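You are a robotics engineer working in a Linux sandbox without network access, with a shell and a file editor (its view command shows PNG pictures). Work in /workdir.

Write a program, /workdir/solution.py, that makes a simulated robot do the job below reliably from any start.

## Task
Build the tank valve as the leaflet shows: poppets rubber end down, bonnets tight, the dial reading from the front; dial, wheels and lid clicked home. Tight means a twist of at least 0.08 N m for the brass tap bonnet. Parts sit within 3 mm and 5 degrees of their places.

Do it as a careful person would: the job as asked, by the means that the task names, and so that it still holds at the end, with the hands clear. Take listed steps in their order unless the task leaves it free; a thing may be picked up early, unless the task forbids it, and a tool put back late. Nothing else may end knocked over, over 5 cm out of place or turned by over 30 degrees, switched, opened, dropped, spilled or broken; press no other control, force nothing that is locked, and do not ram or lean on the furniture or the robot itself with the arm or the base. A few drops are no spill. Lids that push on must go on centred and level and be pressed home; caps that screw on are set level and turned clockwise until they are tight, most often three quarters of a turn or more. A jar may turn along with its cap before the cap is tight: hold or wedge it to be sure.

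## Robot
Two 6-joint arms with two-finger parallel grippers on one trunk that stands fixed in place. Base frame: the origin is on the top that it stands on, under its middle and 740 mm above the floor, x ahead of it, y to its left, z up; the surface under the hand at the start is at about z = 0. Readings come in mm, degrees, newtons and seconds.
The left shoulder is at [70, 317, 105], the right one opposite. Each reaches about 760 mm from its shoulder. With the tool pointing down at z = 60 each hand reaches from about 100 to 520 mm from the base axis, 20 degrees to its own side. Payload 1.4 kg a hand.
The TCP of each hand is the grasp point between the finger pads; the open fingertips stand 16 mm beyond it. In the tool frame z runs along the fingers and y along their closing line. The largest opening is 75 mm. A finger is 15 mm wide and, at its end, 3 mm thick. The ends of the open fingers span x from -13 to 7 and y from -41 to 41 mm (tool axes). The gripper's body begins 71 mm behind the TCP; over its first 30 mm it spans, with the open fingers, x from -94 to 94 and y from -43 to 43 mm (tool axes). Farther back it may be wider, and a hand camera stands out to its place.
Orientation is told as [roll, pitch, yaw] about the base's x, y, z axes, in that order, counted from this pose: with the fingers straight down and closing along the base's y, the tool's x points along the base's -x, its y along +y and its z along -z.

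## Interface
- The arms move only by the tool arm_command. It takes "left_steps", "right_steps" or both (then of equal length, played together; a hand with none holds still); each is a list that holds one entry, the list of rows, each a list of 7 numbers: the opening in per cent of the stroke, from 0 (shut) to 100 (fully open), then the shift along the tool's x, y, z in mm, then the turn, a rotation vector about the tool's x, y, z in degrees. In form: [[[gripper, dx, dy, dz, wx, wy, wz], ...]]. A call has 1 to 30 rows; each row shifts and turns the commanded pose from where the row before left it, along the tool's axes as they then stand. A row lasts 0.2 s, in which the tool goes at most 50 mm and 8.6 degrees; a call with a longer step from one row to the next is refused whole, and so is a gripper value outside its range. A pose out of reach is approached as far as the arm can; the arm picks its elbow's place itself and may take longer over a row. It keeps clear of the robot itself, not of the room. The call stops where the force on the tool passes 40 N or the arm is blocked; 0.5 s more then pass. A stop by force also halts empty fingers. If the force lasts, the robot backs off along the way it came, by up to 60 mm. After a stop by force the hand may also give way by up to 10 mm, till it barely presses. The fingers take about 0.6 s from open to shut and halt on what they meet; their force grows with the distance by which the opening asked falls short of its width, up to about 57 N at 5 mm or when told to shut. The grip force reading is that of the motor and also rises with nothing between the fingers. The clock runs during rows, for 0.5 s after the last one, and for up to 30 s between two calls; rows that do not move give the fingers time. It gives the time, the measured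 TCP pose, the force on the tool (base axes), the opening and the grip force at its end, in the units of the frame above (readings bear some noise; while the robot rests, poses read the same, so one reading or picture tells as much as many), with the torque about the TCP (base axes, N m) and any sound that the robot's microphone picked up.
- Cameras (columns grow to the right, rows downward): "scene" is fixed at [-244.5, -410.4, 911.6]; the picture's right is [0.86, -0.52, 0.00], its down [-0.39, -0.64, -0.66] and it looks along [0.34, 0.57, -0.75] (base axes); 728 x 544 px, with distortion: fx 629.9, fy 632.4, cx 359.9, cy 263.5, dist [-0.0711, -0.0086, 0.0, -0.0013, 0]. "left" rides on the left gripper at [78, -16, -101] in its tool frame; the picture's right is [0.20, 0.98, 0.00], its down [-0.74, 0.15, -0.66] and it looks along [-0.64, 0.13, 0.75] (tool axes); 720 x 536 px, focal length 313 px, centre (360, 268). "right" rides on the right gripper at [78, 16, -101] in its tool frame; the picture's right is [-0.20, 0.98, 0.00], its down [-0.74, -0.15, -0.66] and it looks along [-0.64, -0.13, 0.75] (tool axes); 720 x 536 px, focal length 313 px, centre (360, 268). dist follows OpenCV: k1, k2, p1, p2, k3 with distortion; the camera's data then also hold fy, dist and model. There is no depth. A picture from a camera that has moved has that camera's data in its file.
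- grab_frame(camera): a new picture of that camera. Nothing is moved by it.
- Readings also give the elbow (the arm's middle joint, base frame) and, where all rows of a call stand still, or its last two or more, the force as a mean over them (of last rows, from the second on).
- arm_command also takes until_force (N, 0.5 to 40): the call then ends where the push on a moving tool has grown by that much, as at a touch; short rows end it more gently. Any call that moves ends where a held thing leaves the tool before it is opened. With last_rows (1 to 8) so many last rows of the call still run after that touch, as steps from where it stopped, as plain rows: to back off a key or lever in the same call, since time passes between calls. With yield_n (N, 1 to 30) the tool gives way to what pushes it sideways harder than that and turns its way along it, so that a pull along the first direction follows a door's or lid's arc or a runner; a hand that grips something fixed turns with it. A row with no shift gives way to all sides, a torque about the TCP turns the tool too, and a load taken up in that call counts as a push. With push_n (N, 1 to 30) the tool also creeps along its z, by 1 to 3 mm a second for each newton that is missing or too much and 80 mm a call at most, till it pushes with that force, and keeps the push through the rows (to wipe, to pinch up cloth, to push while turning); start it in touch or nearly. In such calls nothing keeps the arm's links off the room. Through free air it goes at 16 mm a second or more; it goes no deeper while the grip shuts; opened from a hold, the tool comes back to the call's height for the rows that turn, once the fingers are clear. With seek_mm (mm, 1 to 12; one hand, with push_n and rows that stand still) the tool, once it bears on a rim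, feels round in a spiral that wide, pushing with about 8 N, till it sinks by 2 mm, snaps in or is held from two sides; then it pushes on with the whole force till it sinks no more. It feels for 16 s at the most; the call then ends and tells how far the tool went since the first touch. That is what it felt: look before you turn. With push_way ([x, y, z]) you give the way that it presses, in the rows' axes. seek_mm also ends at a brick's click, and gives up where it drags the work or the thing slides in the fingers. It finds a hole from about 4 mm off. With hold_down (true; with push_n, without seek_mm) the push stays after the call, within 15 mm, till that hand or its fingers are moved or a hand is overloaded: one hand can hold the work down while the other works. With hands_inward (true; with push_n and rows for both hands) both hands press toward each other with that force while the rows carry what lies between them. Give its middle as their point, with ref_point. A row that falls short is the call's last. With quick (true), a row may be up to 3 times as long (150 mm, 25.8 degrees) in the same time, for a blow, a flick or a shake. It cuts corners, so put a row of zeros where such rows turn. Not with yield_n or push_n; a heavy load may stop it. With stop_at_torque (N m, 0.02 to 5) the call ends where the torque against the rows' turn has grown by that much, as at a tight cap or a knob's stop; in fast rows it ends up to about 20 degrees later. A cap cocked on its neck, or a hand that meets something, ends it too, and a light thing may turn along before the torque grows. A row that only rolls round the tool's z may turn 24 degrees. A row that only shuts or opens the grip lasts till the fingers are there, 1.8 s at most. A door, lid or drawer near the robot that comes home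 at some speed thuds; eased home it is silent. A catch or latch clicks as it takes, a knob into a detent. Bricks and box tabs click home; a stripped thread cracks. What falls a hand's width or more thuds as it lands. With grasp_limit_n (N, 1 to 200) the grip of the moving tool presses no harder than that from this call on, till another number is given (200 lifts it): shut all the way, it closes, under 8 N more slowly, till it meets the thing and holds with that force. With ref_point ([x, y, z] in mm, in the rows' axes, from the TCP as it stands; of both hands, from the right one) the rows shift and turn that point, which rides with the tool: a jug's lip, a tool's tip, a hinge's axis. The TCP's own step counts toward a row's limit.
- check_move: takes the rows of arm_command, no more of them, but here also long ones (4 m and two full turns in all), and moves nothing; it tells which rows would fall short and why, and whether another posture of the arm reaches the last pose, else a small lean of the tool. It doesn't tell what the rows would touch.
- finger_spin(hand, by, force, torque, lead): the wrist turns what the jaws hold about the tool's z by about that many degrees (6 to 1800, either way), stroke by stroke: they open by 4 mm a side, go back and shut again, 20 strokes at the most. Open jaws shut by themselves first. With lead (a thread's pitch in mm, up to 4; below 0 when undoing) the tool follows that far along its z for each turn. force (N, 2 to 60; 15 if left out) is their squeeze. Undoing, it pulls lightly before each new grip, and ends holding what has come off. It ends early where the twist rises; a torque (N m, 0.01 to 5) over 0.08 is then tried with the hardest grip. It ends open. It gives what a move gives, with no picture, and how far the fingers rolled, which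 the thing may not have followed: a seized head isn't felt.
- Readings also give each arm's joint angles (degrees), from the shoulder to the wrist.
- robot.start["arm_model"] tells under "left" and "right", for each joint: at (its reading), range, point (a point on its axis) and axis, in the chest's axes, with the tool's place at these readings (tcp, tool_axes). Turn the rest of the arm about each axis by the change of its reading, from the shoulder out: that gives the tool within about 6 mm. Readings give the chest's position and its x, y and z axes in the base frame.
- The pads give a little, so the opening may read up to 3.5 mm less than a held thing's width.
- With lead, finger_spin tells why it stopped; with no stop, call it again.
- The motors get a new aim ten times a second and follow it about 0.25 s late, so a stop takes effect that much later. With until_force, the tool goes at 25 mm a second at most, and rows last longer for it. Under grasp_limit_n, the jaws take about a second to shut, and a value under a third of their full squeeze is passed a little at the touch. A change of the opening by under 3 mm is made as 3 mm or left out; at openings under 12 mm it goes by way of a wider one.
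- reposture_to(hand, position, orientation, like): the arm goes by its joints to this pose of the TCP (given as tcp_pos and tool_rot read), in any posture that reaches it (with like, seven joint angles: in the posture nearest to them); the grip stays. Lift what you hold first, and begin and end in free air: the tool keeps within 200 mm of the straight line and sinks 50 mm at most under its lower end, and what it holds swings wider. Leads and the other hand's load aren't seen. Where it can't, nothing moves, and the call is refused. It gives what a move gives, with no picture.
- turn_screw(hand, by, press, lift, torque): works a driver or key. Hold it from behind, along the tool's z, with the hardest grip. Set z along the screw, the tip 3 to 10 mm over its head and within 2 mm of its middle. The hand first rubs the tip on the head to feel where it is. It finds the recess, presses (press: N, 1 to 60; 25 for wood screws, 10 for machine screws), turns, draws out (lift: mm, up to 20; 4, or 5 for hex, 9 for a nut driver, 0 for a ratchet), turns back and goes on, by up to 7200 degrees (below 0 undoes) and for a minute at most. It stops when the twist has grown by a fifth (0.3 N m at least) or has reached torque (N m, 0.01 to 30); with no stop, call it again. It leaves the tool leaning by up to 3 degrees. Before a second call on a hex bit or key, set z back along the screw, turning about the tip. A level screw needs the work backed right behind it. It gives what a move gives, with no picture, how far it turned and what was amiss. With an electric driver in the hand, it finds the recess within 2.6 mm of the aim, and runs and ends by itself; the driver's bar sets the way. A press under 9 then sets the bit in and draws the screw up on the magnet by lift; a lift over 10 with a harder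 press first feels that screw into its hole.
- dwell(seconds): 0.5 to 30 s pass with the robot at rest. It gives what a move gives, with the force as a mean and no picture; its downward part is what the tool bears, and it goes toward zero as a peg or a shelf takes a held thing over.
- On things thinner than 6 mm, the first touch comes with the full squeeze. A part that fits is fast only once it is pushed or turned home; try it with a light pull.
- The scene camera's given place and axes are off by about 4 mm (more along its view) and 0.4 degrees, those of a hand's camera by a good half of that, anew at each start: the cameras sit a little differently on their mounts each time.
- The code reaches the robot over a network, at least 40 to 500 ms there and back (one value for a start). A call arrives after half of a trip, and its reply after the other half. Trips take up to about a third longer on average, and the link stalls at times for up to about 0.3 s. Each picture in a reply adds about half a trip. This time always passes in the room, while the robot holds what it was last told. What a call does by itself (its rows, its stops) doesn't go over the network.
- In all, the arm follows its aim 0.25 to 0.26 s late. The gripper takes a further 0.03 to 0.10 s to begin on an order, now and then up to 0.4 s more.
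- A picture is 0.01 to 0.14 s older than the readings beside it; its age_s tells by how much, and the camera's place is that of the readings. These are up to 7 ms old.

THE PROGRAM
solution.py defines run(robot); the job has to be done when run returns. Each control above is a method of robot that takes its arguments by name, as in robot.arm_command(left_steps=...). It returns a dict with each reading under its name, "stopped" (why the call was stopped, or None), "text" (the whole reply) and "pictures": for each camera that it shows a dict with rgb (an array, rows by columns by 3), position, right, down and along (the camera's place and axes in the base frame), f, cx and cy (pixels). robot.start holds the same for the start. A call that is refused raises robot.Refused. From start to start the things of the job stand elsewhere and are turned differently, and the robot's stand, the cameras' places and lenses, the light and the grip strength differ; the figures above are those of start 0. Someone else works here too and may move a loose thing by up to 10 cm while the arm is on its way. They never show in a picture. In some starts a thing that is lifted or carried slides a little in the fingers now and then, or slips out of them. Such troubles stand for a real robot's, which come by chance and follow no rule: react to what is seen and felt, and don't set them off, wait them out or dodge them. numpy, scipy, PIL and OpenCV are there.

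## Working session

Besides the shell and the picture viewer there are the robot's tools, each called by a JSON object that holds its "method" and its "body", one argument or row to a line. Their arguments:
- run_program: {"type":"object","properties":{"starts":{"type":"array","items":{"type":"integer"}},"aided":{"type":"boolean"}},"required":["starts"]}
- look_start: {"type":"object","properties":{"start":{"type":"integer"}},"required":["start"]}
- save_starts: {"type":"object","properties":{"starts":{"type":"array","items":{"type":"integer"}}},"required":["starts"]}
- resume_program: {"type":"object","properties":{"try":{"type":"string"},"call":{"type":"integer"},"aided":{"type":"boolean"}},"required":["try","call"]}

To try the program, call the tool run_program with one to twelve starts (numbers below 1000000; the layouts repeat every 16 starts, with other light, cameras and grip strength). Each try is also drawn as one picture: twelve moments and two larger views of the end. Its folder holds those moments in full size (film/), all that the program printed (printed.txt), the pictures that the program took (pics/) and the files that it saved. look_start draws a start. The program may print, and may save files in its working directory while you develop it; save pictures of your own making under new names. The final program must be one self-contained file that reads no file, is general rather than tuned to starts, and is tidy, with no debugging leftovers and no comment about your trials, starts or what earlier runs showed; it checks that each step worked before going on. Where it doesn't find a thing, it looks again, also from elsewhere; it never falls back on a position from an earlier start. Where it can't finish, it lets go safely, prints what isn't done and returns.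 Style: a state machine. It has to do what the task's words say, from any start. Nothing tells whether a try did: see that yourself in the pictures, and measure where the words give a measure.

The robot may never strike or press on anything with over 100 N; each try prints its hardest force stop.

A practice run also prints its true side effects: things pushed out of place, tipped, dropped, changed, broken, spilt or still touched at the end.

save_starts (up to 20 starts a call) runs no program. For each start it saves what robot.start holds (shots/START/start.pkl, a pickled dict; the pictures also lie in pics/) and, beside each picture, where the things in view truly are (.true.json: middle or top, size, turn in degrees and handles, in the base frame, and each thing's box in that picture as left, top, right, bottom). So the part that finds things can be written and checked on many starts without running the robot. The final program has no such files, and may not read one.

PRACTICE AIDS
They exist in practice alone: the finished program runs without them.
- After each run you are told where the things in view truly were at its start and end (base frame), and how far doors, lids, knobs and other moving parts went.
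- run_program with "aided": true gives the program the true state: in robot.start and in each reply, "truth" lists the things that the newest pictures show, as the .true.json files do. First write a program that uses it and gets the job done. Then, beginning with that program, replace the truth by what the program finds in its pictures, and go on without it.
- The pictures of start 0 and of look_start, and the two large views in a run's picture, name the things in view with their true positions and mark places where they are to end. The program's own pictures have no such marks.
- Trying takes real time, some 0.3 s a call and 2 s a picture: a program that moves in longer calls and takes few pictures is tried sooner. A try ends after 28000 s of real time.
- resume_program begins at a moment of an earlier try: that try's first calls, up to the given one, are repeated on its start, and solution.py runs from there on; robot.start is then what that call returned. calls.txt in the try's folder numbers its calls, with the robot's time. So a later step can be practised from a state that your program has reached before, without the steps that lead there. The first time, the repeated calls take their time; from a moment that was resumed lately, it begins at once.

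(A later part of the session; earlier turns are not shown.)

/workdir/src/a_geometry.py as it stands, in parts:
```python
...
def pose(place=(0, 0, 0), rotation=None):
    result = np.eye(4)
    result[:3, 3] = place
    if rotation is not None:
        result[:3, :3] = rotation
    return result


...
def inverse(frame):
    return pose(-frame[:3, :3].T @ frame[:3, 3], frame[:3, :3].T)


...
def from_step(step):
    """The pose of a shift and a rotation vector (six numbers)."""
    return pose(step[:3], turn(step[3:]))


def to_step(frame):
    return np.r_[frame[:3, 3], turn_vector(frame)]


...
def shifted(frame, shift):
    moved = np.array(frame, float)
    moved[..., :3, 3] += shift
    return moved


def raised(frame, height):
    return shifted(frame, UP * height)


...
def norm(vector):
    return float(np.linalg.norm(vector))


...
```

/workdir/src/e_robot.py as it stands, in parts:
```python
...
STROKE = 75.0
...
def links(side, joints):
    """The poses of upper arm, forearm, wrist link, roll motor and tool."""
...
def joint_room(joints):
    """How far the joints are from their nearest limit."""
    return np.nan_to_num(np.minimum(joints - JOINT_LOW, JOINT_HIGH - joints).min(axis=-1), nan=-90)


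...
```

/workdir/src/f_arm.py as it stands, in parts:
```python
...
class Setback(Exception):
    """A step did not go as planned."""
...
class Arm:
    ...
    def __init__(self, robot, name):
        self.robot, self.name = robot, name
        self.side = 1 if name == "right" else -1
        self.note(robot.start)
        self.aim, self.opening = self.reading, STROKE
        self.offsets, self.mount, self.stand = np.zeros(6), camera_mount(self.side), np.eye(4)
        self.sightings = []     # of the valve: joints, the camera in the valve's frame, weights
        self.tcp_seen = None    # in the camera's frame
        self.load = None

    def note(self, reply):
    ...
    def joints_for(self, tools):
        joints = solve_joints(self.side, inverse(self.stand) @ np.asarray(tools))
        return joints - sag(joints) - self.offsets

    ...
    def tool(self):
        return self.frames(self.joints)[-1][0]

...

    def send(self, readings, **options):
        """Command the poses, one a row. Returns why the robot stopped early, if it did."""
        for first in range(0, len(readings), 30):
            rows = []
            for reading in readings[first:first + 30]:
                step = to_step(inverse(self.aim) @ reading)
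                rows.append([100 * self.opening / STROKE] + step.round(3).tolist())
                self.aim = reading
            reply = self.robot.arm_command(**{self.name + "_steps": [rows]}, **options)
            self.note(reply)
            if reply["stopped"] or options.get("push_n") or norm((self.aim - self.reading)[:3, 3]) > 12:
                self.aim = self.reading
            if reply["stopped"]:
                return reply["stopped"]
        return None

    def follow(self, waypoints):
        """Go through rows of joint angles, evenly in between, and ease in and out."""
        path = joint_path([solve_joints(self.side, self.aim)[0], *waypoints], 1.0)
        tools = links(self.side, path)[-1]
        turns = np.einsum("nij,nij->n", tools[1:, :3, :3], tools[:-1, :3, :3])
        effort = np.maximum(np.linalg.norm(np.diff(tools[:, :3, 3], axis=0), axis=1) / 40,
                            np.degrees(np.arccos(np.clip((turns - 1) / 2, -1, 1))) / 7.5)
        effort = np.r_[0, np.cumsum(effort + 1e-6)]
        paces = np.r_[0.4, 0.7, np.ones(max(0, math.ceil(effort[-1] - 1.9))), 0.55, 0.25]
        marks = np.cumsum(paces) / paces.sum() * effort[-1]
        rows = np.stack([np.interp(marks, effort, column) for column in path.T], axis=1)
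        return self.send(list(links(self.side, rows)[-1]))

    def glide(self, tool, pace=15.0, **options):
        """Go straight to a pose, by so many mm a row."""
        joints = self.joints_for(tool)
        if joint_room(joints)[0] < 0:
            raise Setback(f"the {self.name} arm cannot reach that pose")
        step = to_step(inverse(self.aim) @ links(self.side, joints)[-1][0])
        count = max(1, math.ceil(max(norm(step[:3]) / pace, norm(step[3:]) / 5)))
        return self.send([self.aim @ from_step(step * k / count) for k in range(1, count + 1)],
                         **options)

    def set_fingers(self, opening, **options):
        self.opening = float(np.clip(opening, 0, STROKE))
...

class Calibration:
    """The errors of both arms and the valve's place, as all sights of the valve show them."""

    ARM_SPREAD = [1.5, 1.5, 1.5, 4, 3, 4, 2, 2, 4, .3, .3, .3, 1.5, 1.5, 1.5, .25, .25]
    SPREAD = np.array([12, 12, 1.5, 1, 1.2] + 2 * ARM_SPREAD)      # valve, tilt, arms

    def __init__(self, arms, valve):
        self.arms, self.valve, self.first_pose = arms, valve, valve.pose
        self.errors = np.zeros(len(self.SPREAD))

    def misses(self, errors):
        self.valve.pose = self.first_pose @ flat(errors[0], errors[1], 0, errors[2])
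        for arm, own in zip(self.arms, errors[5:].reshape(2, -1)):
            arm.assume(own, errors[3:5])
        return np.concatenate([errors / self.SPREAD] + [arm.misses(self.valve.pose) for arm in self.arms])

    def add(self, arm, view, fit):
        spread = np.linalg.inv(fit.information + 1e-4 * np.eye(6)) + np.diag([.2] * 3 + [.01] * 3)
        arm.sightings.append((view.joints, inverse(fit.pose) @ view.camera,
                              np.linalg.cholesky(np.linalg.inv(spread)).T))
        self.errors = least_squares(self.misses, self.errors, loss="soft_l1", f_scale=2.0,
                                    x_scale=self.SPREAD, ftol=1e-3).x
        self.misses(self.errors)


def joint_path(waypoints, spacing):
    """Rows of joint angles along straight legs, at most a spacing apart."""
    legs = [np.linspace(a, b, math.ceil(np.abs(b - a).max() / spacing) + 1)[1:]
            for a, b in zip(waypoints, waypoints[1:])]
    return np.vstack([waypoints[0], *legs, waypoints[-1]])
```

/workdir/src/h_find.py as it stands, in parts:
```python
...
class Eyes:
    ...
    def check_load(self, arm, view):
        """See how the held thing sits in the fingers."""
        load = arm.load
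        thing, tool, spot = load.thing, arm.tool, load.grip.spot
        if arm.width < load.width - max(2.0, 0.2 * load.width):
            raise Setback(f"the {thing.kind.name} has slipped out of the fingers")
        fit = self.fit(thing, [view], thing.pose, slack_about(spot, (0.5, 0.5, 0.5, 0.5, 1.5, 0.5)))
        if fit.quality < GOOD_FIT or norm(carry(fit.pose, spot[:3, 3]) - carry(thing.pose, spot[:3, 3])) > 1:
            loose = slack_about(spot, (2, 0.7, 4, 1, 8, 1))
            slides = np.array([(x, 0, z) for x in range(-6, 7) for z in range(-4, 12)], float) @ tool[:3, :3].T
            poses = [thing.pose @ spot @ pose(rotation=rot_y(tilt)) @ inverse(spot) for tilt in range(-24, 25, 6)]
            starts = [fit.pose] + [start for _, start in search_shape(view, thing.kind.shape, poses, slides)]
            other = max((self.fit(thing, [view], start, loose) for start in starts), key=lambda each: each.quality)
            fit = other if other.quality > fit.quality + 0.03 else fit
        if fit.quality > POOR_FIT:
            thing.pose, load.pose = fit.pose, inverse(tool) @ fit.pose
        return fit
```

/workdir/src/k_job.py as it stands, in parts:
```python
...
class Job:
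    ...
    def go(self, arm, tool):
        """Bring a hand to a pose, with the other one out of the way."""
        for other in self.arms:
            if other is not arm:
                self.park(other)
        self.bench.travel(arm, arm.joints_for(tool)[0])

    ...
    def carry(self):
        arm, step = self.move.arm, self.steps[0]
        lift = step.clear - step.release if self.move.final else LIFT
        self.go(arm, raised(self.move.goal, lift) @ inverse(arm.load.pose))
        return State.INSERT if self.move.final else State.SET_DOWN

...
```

View /workdir/v/a.png

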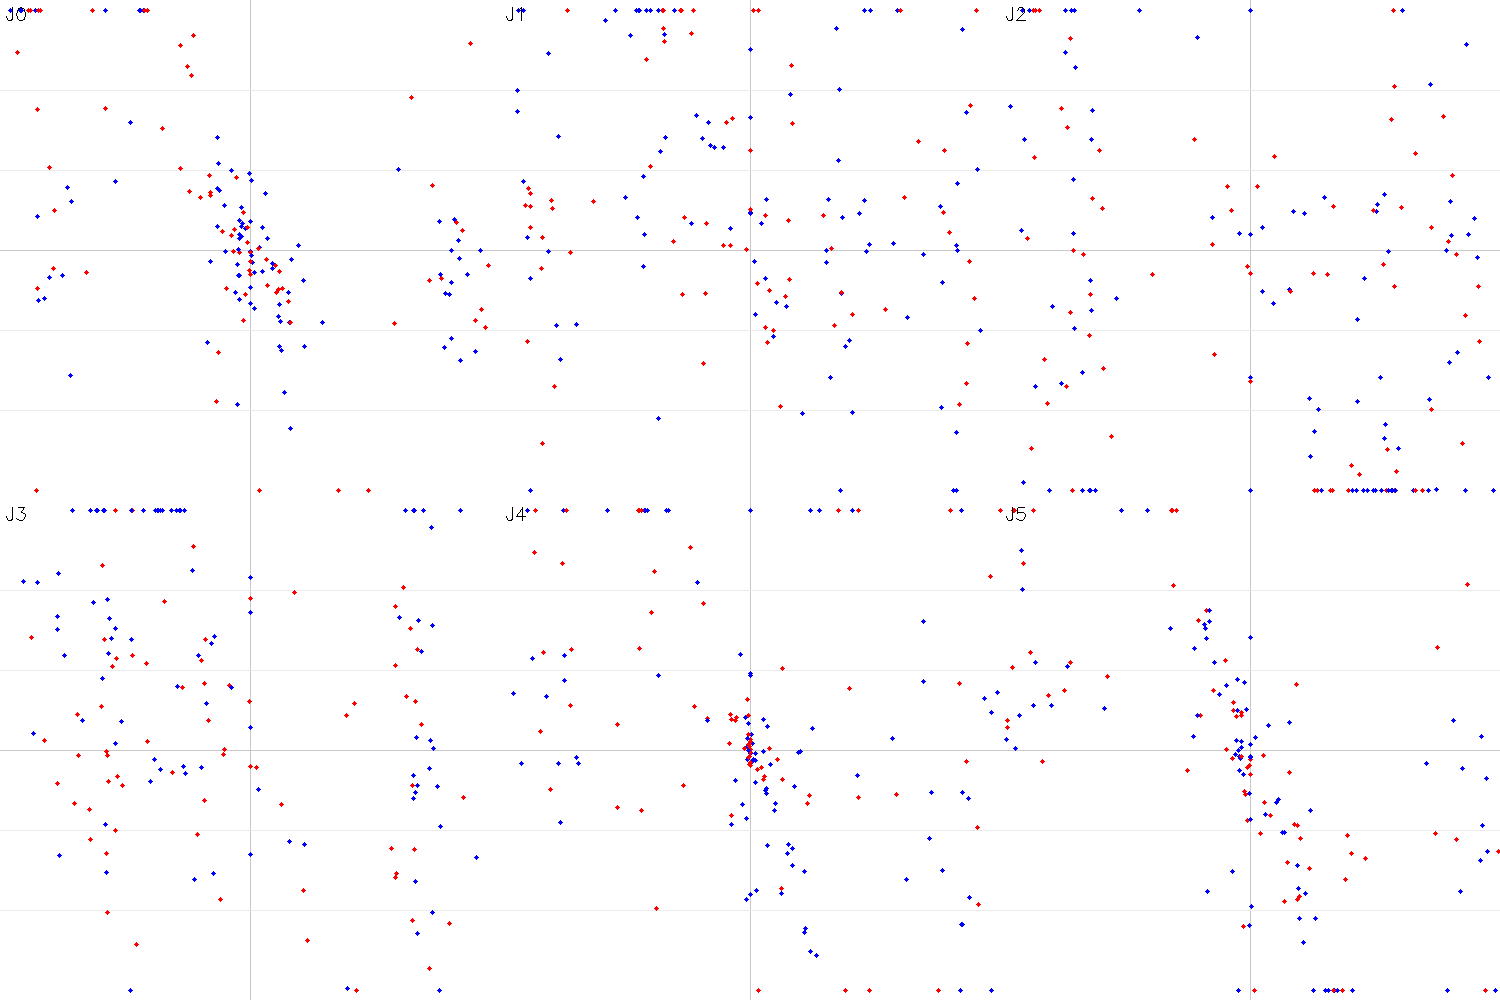

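```bash
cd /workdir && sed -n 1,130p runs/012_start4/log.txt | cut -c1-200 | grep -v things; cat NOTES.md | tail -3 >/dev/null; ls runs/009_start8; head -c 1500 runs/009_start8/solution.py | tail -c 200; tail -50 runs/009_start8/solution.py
```

```text
   0 c0   FIND_VALVE
   2 c2         arm l 11  t3 tcp [283.9, 299.4, 428.8] F [0.4, 0.8, -1.4] w 74.9
   2 c2              lag mm [-0.9 -0.6 -2.6] joints [-0.03 -0.97  1.73 -0.86 -0.24  0.03] moved [ -0.26 -44.99 -14.18  -2.74   0.1   -0.46]
   3 c4         arm r 11  t6 tcp [287.1, -300.6, 430.1] F [-0.6, -0.7, -0.8] w 74.9
   3 c4              lag mm [ 2.3 -0.6 -1.3] joints [-0.38  0.06  0.53 -0.49 -0.35 -0.13] moved [ -0.22 -44.96 -14.69  -2.35   0.2    0.08]
   9 c5   CALIBRATE
  11 c6         arm l 14  t14 tcp [325.0, -38.0, 161.7] F [-2.0, 0.9, -1.8] w 74.9
  11 c6              lag mm [ 1.8 -0.1  0.2] joints [-0.06  0.34 -0.6   0.3   0.24 -0.05] moved [ 42.01  41.03  17.66 -20.92 -17.28  36.65]
  15 c8         arm l 25  t22 tcp [232.8, -23.5, 176.3] F [-0.1, 0.7, -0.5] w 74.9
  15 c8              lag mm [ 0.3  1.2 -0.4] joints [-0.28 -0.19  0.12  0.07 -0.44  0.09] moved [  34.76  -21.65   26.55   -3.59   35.26 -132.28]
  18 c10        arm l 30  t28 tcp [251.4, -7.8, 175.4] F [1.1, -0.4, 0.0] w 74.9
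  18 c10             lag mm [-0.8  1.6 -0.2] joints [-0.07 -0.27  0.04  0.42 -0.03 -0.45] moved [-26.52 -19.48  26.88 -36.24 -20.56 178.74]
  21 c12        arm l 22  t34 tcp [265.0, -110.3, 153.6] F [0.4, -1.8, 0.8] w 74.9
  21 c12             lag mm [-0.3  0.1 -0.3] joints [-0.   -0.2   0.36 -0.27 -0.11  0.14] moved [  27.33   60.42  -77.12   54.34   36.16 -111.95]
  23 c14        arm l 12  t37 tcp [335.6, -33.8, 160.2] F [0.3, -0.2, 0.2] w 74.9
  23 c14             lag mm [ 0.9  1.  -1.1] joints [-0.13  0.28 -0.28  0.37  0.14  0.  ] moved [-35.67 -20.23  25.31  -7.71 -71.37 -67.72]
  24 c16        arm l 9  t40 tcp [277.0, -79.9, 205.9] F [-0.2, 0.8, -0.9] w 74.9
  24 c16             lag mm [-0.5  0.3  0.9] joints [-0.08  0.02 -0.33  0.31 -0.37  0.1 ] moved [ 27.06   5.42 -18.94  15.75  45.01  -5.71]
  27 c18        arm l 17  t44 tcp [364.9, -41.2, 137.0] F [2.5, -1.7, 0.5] w 74.9
  27 c18             lag mm [ 0.4  1.8 -0.8] joints [-0.12 -0.39  0.78 -0.31  0.23 -0.25] moved [-30.01  20.4  -16.69  -0.24 -42.23  74.05]
  28 c20        arm l 15  t48 tcp [286.6, 298.2, 432.0] F [0.5, -0.5, 1.4] w 74.9
  28 c20             lag mm [ 1.8 -1.8  0.6] joints [ 1.06  0.4  -0.37 -0.02  0.84  0.07] moved [-38.19 -64.52  14.54  -1.42  35.59  28.59]
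  30 c21        arm r 11  t51 tcp [297.3, -190.9, 203.1] F [0.6, -0.9, -0.4] w 74.9
  30 c21             lag mm [ 1.2 -0.6  1. ] joints [-0.07  0.27 -0.48  0.21  0.25  0.14] moved [ 20.4   10.79  36.8   -4.61 -14.24 -27.32]
  33 c23        arm r 15  t56 tcp [242.4, -88.7, 189.8] F [0.2, -2.3, -0.7] w 74.9
  33 c23             lag mm [0.8 1.8 0.7] joints [ 0.05  0.48 -0.55  0.12 -0.03 -0.01] moved [ 36.18  -1.75   5.77   1.8   40.5  122.57]
  35 c25        arm r 7  t59 tcp [246.7, -153.8, 185.3] F [0.6, -0.4, 0.5] w 74.9
  35 c25             lag mm [-0.5  1.3 -0.3] joints [ 1.05 -0.05 -0.01  0.02  1.2   0.99] moved [-35.57 -32.72  30.91 -29.91 -38.28 -41.26]
  37 c27        arm r 26  t65 tcp [229.6, -153.8, 145.4] F [0.5, 0.4, 0.9] w 74.9
  37 c27             lag mm [-1.7 -0.2  0.4] joints [ 0.52  0.12 -0.4   0.81  0.17  0.43] moved [  46.34   -7.73   15.37   -4.18   33.49 -136.34]
  40 c29        arm r 7  t67 tcp [208.9, -100.0, 185.7] F [0.6, -0.3, 0.0] w 74.9
  40 c29             lag mm [-1.9  0.5  0.6] joints [ 0.38  0.36 -0.5   0.69 -0.11  0.41] moved [  8.94  45.42 -42.95  34.41   5.85  41.77]
  42 c31        arm r 8  t70 tcp [260.8, -173.3, 205.0] F [-0.4, -0.5, 1.1] w 74.9
  42 c31             lag mm [-0.1  1.6 -1.3] joints [ 0.72  0.12  0.24 -0.41  0.49  0.73] moved [-44.32 -24.92   9.84  -5.21 -40.25 -70.83]
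  45 c33        arm r 30  t77 tcp [324.5, -153.0, 137.6] F [0.2, 0.3, -1.3] w 74.9
  45 c34        arm r 1  t78 tcp [327.3, -152.2, 136.3] F [0.3, -0.4, 0.4] w 74.9
  45 c34             lag mm [-1.   0.6 -0.4] joints [ 0.21 -0.23  0.31 -0.25  0.11 -0.01] moved [-26.54  42.05 -15.77   5.03 -14.69 178.23]
  48 c36        arm r 17  t82 tcp [285.4, -297.9, 429.4] F [0.6, -0.4, 1.1] w 74.9
  48 c36             lag mm [ 0.6  2.1 -2. ] joints [ 1.05 -0.48  1.16 -0.68  0.88  0.68] moved [ -7.9  -32.27 -39.13   1.94  25.89 -69.36]
  48 c36  PLAN
  49 c36  MOVE left poppet left cost 5.5 from [352.  145.   24.1] tilt 15/15 w 12 bite 0 final
  49 c36  APPROACH
  50 c37        arm l 13  t87 tcp [346.8, 151.0, 95.4] F [0.2, -1.0, 1.1] w 34.1
  50 c37             lag mm [-1.2  1.1  3. ] joints [-0.11 -0.62  0.04  0.33 -0.02  0.22] moved [ 25.38  28.78  43.48 -21.18 -12.25 -38.42]
  51 c38     refind poppet q0.76 81 at [351.6 143.8  24.1] tilt 0.0 yaw -69.0 TRUE [352.0, 145.0, 24.0] 0 -69.0
  51 c38  GRASP
  53 c39        arm l 2  t88 tcp [347.7, 148.4, 74.4] F [0.7, 0.4, 1.1] w 34.1
  53 c39             lag mm [ 0.2 -0.2  2. ] joints [ 0.01 -0.11 -0.32  0.33 -0.    0.03] moved [ 0.36  1.26  3.79 -4.89  0.08  0.03]
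  54 c40        arm l 5 {'until_force': 12} t89 tcp [347.1, 148.8, 48.7] F [0.1, 0.0, 0.1] w 34.1
  54 c40             lag mm [-0.3  0.3  1.3] joints [-0.03 -0.24 -0.    0.18 -0.03 -0.11] moved [ 0.02  1.4   4.63 -5.94  0.01 -0.01]
  54 c41     two poppet q0.70 183 at [352.  144.3  24.3] tilt 0.1 yaw -69.0 TRUE [352.0, 145.0, 24.0] 0 -69.0
  55 c42        arm l 1  t90 tcp [347.5, 149.3, 48.7] F [-0.8, -0.5, -0.4] w 34.1
  55 c42             lag mm [-0.3  0.3  1.1] joints [-0.04 -0.13 -0.1   0.27 -0.02 -0.02] moved [-0.07  0.16  0.07 -0.26  0.02  0.  ]
  56 c43        arm l 3 {'grasp_limit_n': 20} t93 tcp [347.7, 149.1, 48.7] F [0.0, -0.2, 0.1] w 10.7
  56 c43             lag mm [-0.1  0.1  1.1] joints [-0.02 -0.08 -0.17  0.28 -0.02  0.  ] moved [ 0.04  0.13  0.1  -0.27  0.02  0.02]
  57 c44        arm l 5  t95 tcp [348.3, 149.1, 93.4] F [-0.2, -0.3, -0.9] w 10.7
  57 c44             lag mm [ 0.5 -0.2 -0.3] joints [ 0.03  0.18 -0.15  0.03  0.07  0.02] moved [-0.05 -1.9  -8.18 10.1  -0.01 -0.05]
  57 c45     load poppet q0.88 93 at [352.5 144.3  68.9] tilt 0.6 yaw -69.0 TRUE [352.0, 145.0, 69.0] 2 -69.0
  57 c45        in hand [ 0.1  0.2  1.2 -0.2  0.5  0.1] lag [-0.3  0.3  0.4 -0.   0.1 -0. ]
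  57 c45  CARRY
  59 c46        arm l 9  t98 tcp [325.2, -65.7, 141.4] F [-0.4, 0.2, -0.8] w 10.7
  59 c46             lag mm [0.4 1.3 0.5] joints [-0.22 -0.66  1.04 -0.6  -0.32 -0.35] moved [ 26.6   30.93 -55.06  19.55   7.75  35.05]
  59 c46  INSERT
  59 c47     load poppet q0.92 94 at [330.  -71.7 114.6] tilt 0.4 yaw -60.2 TRUE [330.0, -72.0, 115.0] 1 -61.0
  59 c47        in hand [ 0.2  0.1  1.2 -0.3  0.4  0.1] lag [ 0.7  1.  -0.8  0.2 -0.3  0.2]
  59 c47     base valve q0.90 1045 at [315.2 -99.7  39.1] tilt 0.2 yaw 0.0
  59 c47        base off [-0.5  0.1 -0.2  0.2 -0.  -0. ]
  60 c48        arm l 1  t98 tcp [324.2, -66.3, 142.1] F [-1.0, 0.9, -0.4] w 10.7
  60 c48             lag mm [-0.2  0.9  0.6] joints [-0.11 -0.67  1.03 -0.6  -0.29 -0.42] moved [ 0.26  1.23 -2.18  1.49  0.3   0.37]
  61 c49        arm l 4 {'until_force': 12} t100 tcp [323.2, -66.1, 121.0] F [2.4, -2.4, 0.1] w 10.7
  61 c49             lag mm [-1.2  1.3 -0.8] joints [-0.03 -0.42  0.88 -0.31 -0.25 -0.36] moved [ 0.13 -1.26  6.89 -5.38  0.3   0.45]
  61 c50     load poppet q0.86 93 at [327.7 -71.6  94.2] tilt 0.6 yaw -60.4 TRUE [328.0, -71.0, 93.0] 1 -61.0
  61 c50        in hand [ 0.2 -0.1  1.1 -0.4  0.8  0.1] lag [ 1.8 -0.2  0.3  0.2  0.1  0.3]
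  61 c50     base valve q0.90 1118 at [ 314.8 -100.4   40. ] tilt 0.1 yaw -0.1
  61 c50        base off [-1.  -0.5  0.7  0.1 -0.1 -0.1]
  62 c51        arm l 1  t101 tcp [323.4, -66.6, 120.5] F [0.5, -0.6, 0.8] w 10.7
  62 c51             lag mm [-0.6  1.3 -0.5] joints [-0.05  0.26 -0.37  0.65 -0.15 -0.35] moved [ 0.07 -0.27  0.51 -0.88  0.15  0.36]
  62 c52        arm l 1 {'until_force': 12} t102 tcp [323.1, -67.0, 120.3] F [-0.5, 0.4, -1.3] w 10.7
  62 c52             lag mm [-0.9  0.9 -0.3] joints [ 0.01  0.32 -0.52  0.73 -0.13 -0.29] moved [ 0.05 -0.29  0.51 -0.76  0.15  0.35]
  64 c53        arm l 12 {'until_force': 8} t105 tcp [323.5, -68.2, 103.1] F [0.0, -0.1, 1.6] w 10.7 stopped in row 12 (left hand): the force on the tool changed by as much as was asked
  64 c53    NOTE depth -15.42 wanted -15.0
  64 c54        arm l 3  t106 tcp [323.1, -68.0, 102.2] F [-0.6, 0.3, -0.4] w 20.8
  64 c54             lag mm [-0.4  0.2 -0.9] joints [-0.    0.09  0.04  0.06 -0.01  0.28] moved [0. 0. 0. 0. 0. 0.]
  65 c55        arm l 5  t108 tcp [324.6, -67.7, 141.2] F [0.4, 0.0, -0.3] w 20.8
  65 c55             lag mm [ 1.3 -0.2  1. ] joints [-0.12 -0.   -0.2  -0.09 -0.02 -0.02] moved [ -0.06   2.56 -13.11  10.54  -0.02  -0.06]
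  65 c55  CHECK
  65 c56     base valve q0.90 1043 at [315.8 -99.9  39.6] tilt 0.0 yaw 0.0
  65 c56        base off [ 0.   0.   0.3  0.  -0.   0. ]
  65 c56    NOTE check left poppet 0.86 [-0.1 -0.2  0.7  0.5 -0.7 -0. ]
  65 c56  PLAN
  66 c56  MOVE right poppet left cost 6.4 from [366.  108.   24.1] tilt 23/23 w 12 bite 0 final
  66 c56  APPROACH
  67 c57        arm l 13  t112 tcp [358.8, 107.4, 90.9] F [1.4, -0.5, -0.2] w 33.8
  67 c57             lag mm [-2.2  1.1 -0.7] joints [-0.06 -0.    0.08  0.44 -0.3  -0.28] moved [-18.21 -27.22  51.11 -20.6   20.89  60.21]
  68 c58     refind poppet q0.83 85 at [367.  107.7  24.7] tilt 0.1 yaw -69.0 TRUE [366.0, 108.0, 24.0] 0 -69.0
  68 c58  GRASP
  68 c59        arm l 2  t113 tcp [360.4, 106.5, 71.8] F [-0.6, -0.3, 0.9] w 33.8
  68 c59             lag mm [-1.5  0.6 -0.4] joints [ 0.06 -0.03  0.1   0.28 -0.    0.07] moved [ 0.07  0.83  3.34 -4.71  0.38  0.27]
  69 c60        arm l 5 {'until_force': 12} t115 tcp [361.1, 105.8, 48.6] F [0.4, -0.6, 1.3] w 33.8
  69 c60             lag mm [-0.7  0.1  1.4] joints [ 0.05  0.08 -0.47  0.77  0.02  0.17] moved [-0.02  1.3   4.15 -5.79  0.01 -0.03]
  69 c61     two poppet q0.72 172 at [368.1 108.2  23.4] tilt 0.1 yaw -69.0 TRUE [366.0, 108.0, 24.0] 0 -69.0
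  70 c62        arm l 1  t116 tcp [361.5, 106.0, 46.8] F [-0.3, 0.7, -0.2] w 33.8
  70 c62             lag mm [-1.4 -0.2  1. ] joints [ 0.15  0.13 -0.45  0.86  0.04  0.3 ] moved [-0.19  0.1   0.59 -1.14  0.01 -0.32]
  71 c63        arm l 3 {'grasp_limit_n': 20} t118 tcp [362.2, 106.1, 46.0] F [0.7, 0.0, 0.2] w 10.9
  71 c63             lag mm [-0.7 -0.1  0.2] joints [ 0.03  0.32 -0.52  0.75 -0.07  0.2 ] moved [-0.15 -0.13  0.45 -0.86 -0.04 -0.3 ]
  72 c64        arm l 5  t120 tcp [361.3, 107.0, 89.6] F [0.3, 0.2, -0.1] w 10.9
  72 c64             lag mm [-1.1  0.6 -1.4] joints [ 0.03 -0.04  0.35 -0.11  0.01 -0.  ] moved [-0.06 -1.93 -8.01  9.93 -0.01 -0.06]
  72 c65     load poppet q0.89 86 at [367.8 109.   66.7] tilt 0.5 yaw -69.0 TRUE [366.0, 109.0, 67.0] 1 -69.0
  72 c65        in hand [-1.5 -0.2  1.   0.6  0.2 -0.1] lag [ 1.2  1.   1.  -0.2  0.1  0.1]
  72 c65  CARRY
  74 c66        arm l 14  t124 tcp [324.5, -117.0, 139.7] F [-0.1, 0.7, -1.2] w 10.9
  74 c66             lag mm [ 0.9  0.8 -0.3] joints [-0.24  0.01  0.05  0.02 -0.18  0.5 ] moved [ 22.08  30.8  -56.62  14.98 -19.41 -56.6 ]
  74 c66  INSERT
  75 c67     load poppet q0.87 87 at [ 330.4 -126.   113.8] tilt 0.7 yaw -149.3 TRUE [330.0, -124.0, 115.0] 1 -149.0
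  75 c67        in hand [-1.6 -0.3  1.   0.7  0.6 -0.1] lag [ 0.3  1.2  0.2  0.1  0.1 -0.7]
  75 c67     base valve q0.84 829 at [ 314.3 -100.4   39.4] tilt 0.1 yaw -0.1
  75 c67        base off [-1.4 -0.6  0.   0.1  0.1 -0.1]
  75 c68        arm l 1  t125 tcp [323.4, -118.0, 139.9] F [0.3, 1.6, -1.0] w 10.9
  75 c68             lag mm [1.1 0.5 0.3] joints [-0.24  0.78 -1.49  1.05 -0.24  0.25] moved [ 0.44 -0.81  1.52 -1.14  0.26 -0.44]
  76 c69        arm l 4 {'until_force': 12} t126 tcp [322.0, -117.3, 119.1] F [1.8, -1.4, 1.2] w 10.9
  76 c69             lag mm [-0.1  1.4 -1.7] joints [-0.18  0.54 -0.66  0.85 -0.26  0.22] moved [ 0.27 -2.73  9.3  -6.89  0.25 -0.23]
  77 c70     load poppet q0.77 84 at [ 328.  -125.8   93.2] tilt 1.0 yaw -149.8 TRUE [328.0, -124.0, 93.0] 1 -150.0
  77 c70        in hand [-1.5 -0.1  0.9  0.7  0.7 -0.2] lag [ 1.8  0.7  1.1  0.2  0.7 -0.4]
  77 c70     base valve q0.82 973 at [ 314.7 -100.4   40.2] tilt 0.0 yaw -0.1
  77 c70        base off [-1.  -0.4  0.8  0.  -0.  -0.2]
  78 c71        arm l 1  t127 tcp [322.1, -117.1, 118.0] F [1.3, -3.2, 1.5] w 10.9
  78 c71             lag mm [-0.2  1.6 -0.9] joints [-0.14  0.28 -0.38  0.67 -0.09  0.32] moved [ 0.19 -1.02  1.98 -1.93  0.32 -0.28]
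  78 c72        arm l 1 {'until_force': 12} t128 tcp [321.5, -117.6, 117.8] F [0.3, 0.0, -0.7] w 10.9
  78 c72             lag mm [-0.9  1.1 -1.8] joints [-0.05  0.26 -0.13  0.45 -0.1   0.31] moved [ 0.13 -0.23  0.14 -0.48  0.09 -0.32]
calls.txt
film
film.png
log.pkl
pics
printed.txt
solution.py
ace
    if rotation is not None:
        result[:3, :3] = rotation
    return result


def flat(x, y, z=0.0, yaw=0.0):
    """An upright pose."""
    return pose((x, y, z), rot_z(yaw))


def inverse(f    balls += [(-44, 0, z, 33) for z in (-115, -145, -170)]
    balls += [(x, 0.2 * x * side, -109, 6) for x in (0, 15, 30, 45, 60)]
    cube = [(x, y, z) for x in (-6, 6) for y in (-6, 6) for z in (-18, -6)]
    balls += [(*point, 8) for point in carry(camera_mount(side), cube)]
    return np.array(balls, float)


LINK_BALLS = [np.array(balls, float) for balls in (
    [(0, 0, z, 45) for z in range(0, 265, 53)],
    [(x, 0, FOREARM_RISE, 38) for x in range(20, 246, 45)],
    [(35, 0, 0, 36), (WRIST_LINK, 0, 68, 42)],
    [(0, 0, 0, 36)])]


def place_balls(frames, balls):
    """The balls carried by each of the frames: an array of frames by balls by four."""
    centres = balls[:, :3] @ frames[:, :3, :3].transpose(0, 2, 1) + frames[:, None, :3, 3]
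    return np.concatenate([centres, np.broadcast_to(balls[:, 3:], centres.shape[:2] + (1,))], axis=2)


import pickle
def run(robot):
    log=[]; s=1; h='right'
    def meas(r): return pose(r[h+'_tcp_pos'],Rotation.from_euler('xyz',r[h+'_tool_rot'],degrees=True).as_matrix()@np.diag([-1.,1,-1]))
    cmd=[meas(robot.start)]
    def send(poses,tag,g=0,hold=0,**kw):
        rows=[]
        for p in poses:
            rows.append([g,*map(float,to_step(inverse(cmd[0])@p))]); cmd[0]=p
        rows+=[[g,0,0,0,0,0,0]]*hold
        r=robot.arm_command(right_steps=[rows],**kw); log.append((tag,cmd[0].copy(),meas(r),{k:v for k,v in r.items() if k!='pictures'})); return r
    def line(T,n):
        st=to_step(inverse(cmd[0])@T); return [cmd[0]@pose(st[:3]*k/n,turn(st[3:]*k/n)) for k in range(1,n+1)]
    D=np.diag([-1.,1,-1])
    send(line(pose((300,-500,130),D),12),'go'); send(line(pose((300,-500,40),D),6),'go')
    for k in range(3): send([cmd[0]],'wait')
    q=solve_joints(s,cmd[0])[0]
    for d in [.1]*8+[-.1]*14+[.1]*12+[-.5,.5,-.5,.5,-1,1,-1,1,-2,2,-2,2]:
        q=q+d; send(links(s,q)[-1],'stair')
    for d in (3,-3,3,-3):
        send(links(s,q+d*np.linspace(0,1,6)[1:,None])[-1],'slow'); q=q+d; send([cmd[0]],'wait')
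    send(line(pose((300,-500,40),D),6),'go')
    for f in (3,6,12):
        send(line(pose((300,-500,5),D),14),'touch%d'%f,until_force=f); send([cmd[0]],'wait',hold=2)
        send(line(raised(cmd[0],25),3),'up'); cmd[0]=log[-1][2]; send(line(pose((300,-500,40),D),6),'go')
    send(line(pose((300,-500,20),D),6),'go')
    for f in (5,15,28):
        send([cmd[0]],'push%d'%f,hold=9,push_n=f); send([cmd[0]],'wait',hold=2)
    send(line(raised(cmd[0],25),3),'up')
    pickle.dump(log,open('log.pkl','wb'))
```

```bash
cd /workdir
python3 - <<'E'
import re
p='/workdir/src/f_arm.py'; s=open(p).read()
s=s.replace("self.aim, self.opening = self.reading, STROKE","self.opening = STROKE")
a=s.index("    def send(self"); b=s.index("class Calibration")
s=s[:a]+'''    def send(self, readings, **options):
        """Command the poses, one a row. Returns why the robot stopped early, if it did."""
        rows = [[100 * self.opening / STROKE] + to_step(inverse(before) @ after).round(3).tolist()
                for before, after in zip([self.reading] + readings, readings)]
        for part in np.array_split(rows, math.ceil(len(rows) / 30)):
            reply = self.robot.arm_command(**{self.name + "_steps": [part.tolist()]}, **options)
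            self.note(reply)
            if reply["stopped"]:
                break
        if self.load and self.width < self.load.width - max(2.0, 0.2 * self.load.width):
            raise Setback(f"the {self.load.thing.kind.name} has slipped out of the fingers")
        return reply["stopped"]

    def follow(self, waypoints):
        """Go through rows of joint angles, evenly in between, and ease in and out."""
        path = joint_path([self.joints, *waypoints], 1.0)
        tools = links(self.side, path)[-1]
        turns = np.einsum("nij,nij->n", tools[1:, :3, :3], tools[:-1, :3, :3])
        effort = np.maximum(np.linalg.norm(np.diff(tools[:, :3, 3], axis=0), axis=1) / 40,
                            np.degrees(np.arccos(np.clip((turns - 1) / 2, -1, 1))) / 7.5)
        effort = np.r_[0, np.cumsum(effort + 1e-6)]
        paces = np.r_[0.4, 0.7, np.ones(max(0, math.ceil(effort[-1] - 1.9))), 0.55, 0.25]
        marks = np.cumsum(paces) / paces.sum() * effort[-1]
        rows = np.stack([np.interp(marks, effort, column) for column in path.T], axis=1)
        return self.send(list(links(self.side, rows)[-1]))

    def reaches(self, tool):
        return joint_room(self.joints_for(tool))[0] > 0

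    def glide(self, tool, pace=15.0, **options):
        """Go straight to a pose, by so many mm a row."""
        if not self.reaches(tool):
            raise Setback(f"the {self.name} arm cannot reach that pose")
        step = to_step(inverse(self.reading) @ links(self.side, self.joints_for(tool))[-1][0])
        count = max(1, math.ceil(max(norm(step[:3]) / pace, norm(step[3:]) / 5)))
        return self.send([self.reading @ from_step(step * k / count) for k in range(1, count + 1)],
                         **options)

    def settle(self, tool, point, within, tries=5):
        """Correct the hand's pose until a point of it is where it would be with the tool at that pose."""
        for _ in range(tries):
            if norm((carry(tool, point) - carry(self.tool, point)) * (1, 1, 0.3)) < within:
                break
            self.glide(tool)

    def rise(self, height, pace=8.0):
        """Go straight up, as far as the arm reaches."""
        while height > 3 and not self.reaches(raised(self.tool, height)):
            height -= 3
        if height > 3:
            self.glide(raised(self.tool, height), pace)

    def set_fingers(self, opening, **options):
        self.opening = float(np.clip(opening, 0, STROKE))
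        return self.send([self.reading] * 3, **options)

    def relax(self):
        """Give way to the force on the hand, so that it does not spring when it lets go."""
        for _ in range(3):
            if norm(self.force) > 4.5:
                self.glide(shifted(self.tool, self.force / 2.5), 3)

    def press(self, force):
        """Press straight down with a force and ease off again. Returns whether something clicked."""
        self.glide(raised(self.tool, -10 - force * 0.7), 2.5, until_force=force)
        clicked = "snap" in self.told or "click" in self.told
        self.relax()
        return clicked

    def feel_in(self, force, reach):
        """Feel round for the hole under a held part and push it in, then ease off."""
        self.send([self.reading] * 3, push_n=force, seek_mm=reach, push_way=(-self.tool[2, :3]).tolist())
        self.relax()

    def spin(self, angle, torque, lead):
        """Screw down what is between the fingers. Returns whether the torque was reached."""
        self.note(self.robot.finger_spin(hand=self.name, by=angle, force=20, torque=torque, lead=lead))
        self.opening = self.width
        return "rose to the torque" in self.told


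'''+s[b:]
open(p,'w').write(s)
p='/workdir/src/h_find.py'; s=open(p).read()
s=s.replace('''        if arm.width < load.width - max(2.0, 0.2 * load.width):
            raise Setback(f"the {thing.kind.name} has slipped out of the fingers")
''','')
open(p,'w').write(s)
E
grep -n "slipped\|left the tool" runs/01*/log.txt | cut -c1-260; grep -n -A12 "finger_spin\| fin " runs/012_start4/log.txt | grep -v "lag mm" | cut -c1-260 | head -60; cat runs/012_start4/printed.txt | tail -20
```

```text
runs/012_start9/log.txt:169:  98 c89        arm l 24  t184 tcp [154.2, 192.0, 139.6] F [-0.6, -0.5, 0.8] w 6.6 heard: thud stopped in row 7 (left hand): the held thing left the tool; the commanded pose is now the measured one
runs/012_start9/log.txt:170:  98 c89  SETBACK the left arm did not arrive (stopped in row 7 (left hand): the held thing left the tool; the commanded pose is now the measured one)
212: 146 c106       fin r 0 {'hand': 'right', 'by': 1000, 'force': 20, 'torque': 0.2, 'lead': 1.5} t255 tcp [329.3, -69.3, 107.4] F [-1.0, -0.9, -1.5] w 34.3 fingers rolled: 990.0 strokes: 7
213: 173 c107       fin r 0 {'hand': 'right', 'by': 1000, 'force': 20, 'torque': 0.2, 'lead': 1.5} t318 tcp [324.5, -71.7, 107.1] F [-0.3, -1.0, -0.8] w 34.1 fingers rolled: 513.0 strokes: 5 stopped: the twist at the wrist rose to the torque asked for
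214- 174 c108       arm r 4  t319 tcp [325.2, -71.4, 131.1] F [-1.4, -1.2, -0.6] w 34.1
216- 174 c108 CHECK
217- 175 c109    base valve q0.84 1005 at [ 316.  -100.3   39.8] tilt 0.2 yaw -0.1
218- 175 c109       base off [ 0.4 -0.4  0.5  0.2  0.2 -0.1]
219- 175 c109   NOTE check left bonnet 0.73 [ 0.7 -0.2  1.6 -0.6 -0.9  9.9]
220- 175 c109 PLAN
221- 175 c109 MOVE right bonnet left cost 23.4 from [310.8 212.   11. ] tilt 38/52 w 25 bite 4 final
222- 175 c109 APPROACH
223- 176 c110       arm r 13  t323 tcp [284.3, -298.2, 432.0] F [0.0, 0.0, 1.0] w 34.1
225- 177 c111       arm l 13  t326 tcp [309.6, 212.3, 66.9] F [-0.1, 0.5, -0.8] w 46.8
--
284: 231 c135       fin r 0 {'hand': 'right', 'by': 1000, 'force': 20, 'torque': 0.2, 'lead': 1.5} t428 tcp [330.0, -121.8, 107.0] F [-0.1, -0.9, 0.3] w 34.6 fingers rolled: 1000.0 strokes: 7
285: 260 c136       fin r 0 {'hand': 'right', 'by': 1000, 'force': 20, 'torque': 0.2, 'lead': 1.5} t488 tcp [323.6, -125.3, 108.4] F [-0.5, -0.2, -0.6] w 34.6 fingers rolled: 511.0 strokes: 5 stopped: the twist at the wrist rose to the torque asked for
286- 260 c137       arm r 4  t489 tcp [323.7, -125.0, 134.2] F [-1.2, -1.2, -0.7] w 34.6
288- 260 c137 CHECK
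289- 261 c138    base valve q0.86 882 at [315.2 -99.6  39.9] tilt 0.3 yaw 0.0
290- 261 c138       base off [-0.4  0.2  0.5  0.2  0.3  0. ]
291- 261 c138   NOTE check right bonnet 0.74 [-0.2  0.1  0.9  0.7  0.4  2.6]
292- 261 c138 PLAN
293- 262 c138 MOVE rotor right cost 5.1 from [416.   47.   10.5] tilt 15/15 w 20 bite 1 final
294- 262 c138 APPROACH
295- 263 c139       arm l 4  t492 tcp [288.7, 297.7, 435.6] F [0.0, 0.0, 0.3] w 34.3
297- 264 c140       arm r 11  t495 tcp [410.8, 45.8, 75.6] F [-1.2, -1.4, -1.0] w 41.6
setback the left arm did not arrive (None)
setback the left arm did not arrive (None)
CRASH ing of the above exception, another exception occurred:

Traceback (most recent call last):
  File "solution.py", line 1695, in run
    try: job.run()
         ~~~~~~~^^
  File "solution.py", line 1422, in run
    state = self.setback(trouble)
  File "solution.py", line 1715, in _setback
    arm.set_fingers(max(arm.width+10,30)); arm.glide(raised(arm.tool,20))
                                           ~~~~~~~~~^^^^^^^^^^^^^^^^^^^^^
  File "solution.py", line 916, in glide
    raise Setback(f"the {self.name} arm cannot reach that pose")
<run_path>.Setback: the right arm cannot reach that pose
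```

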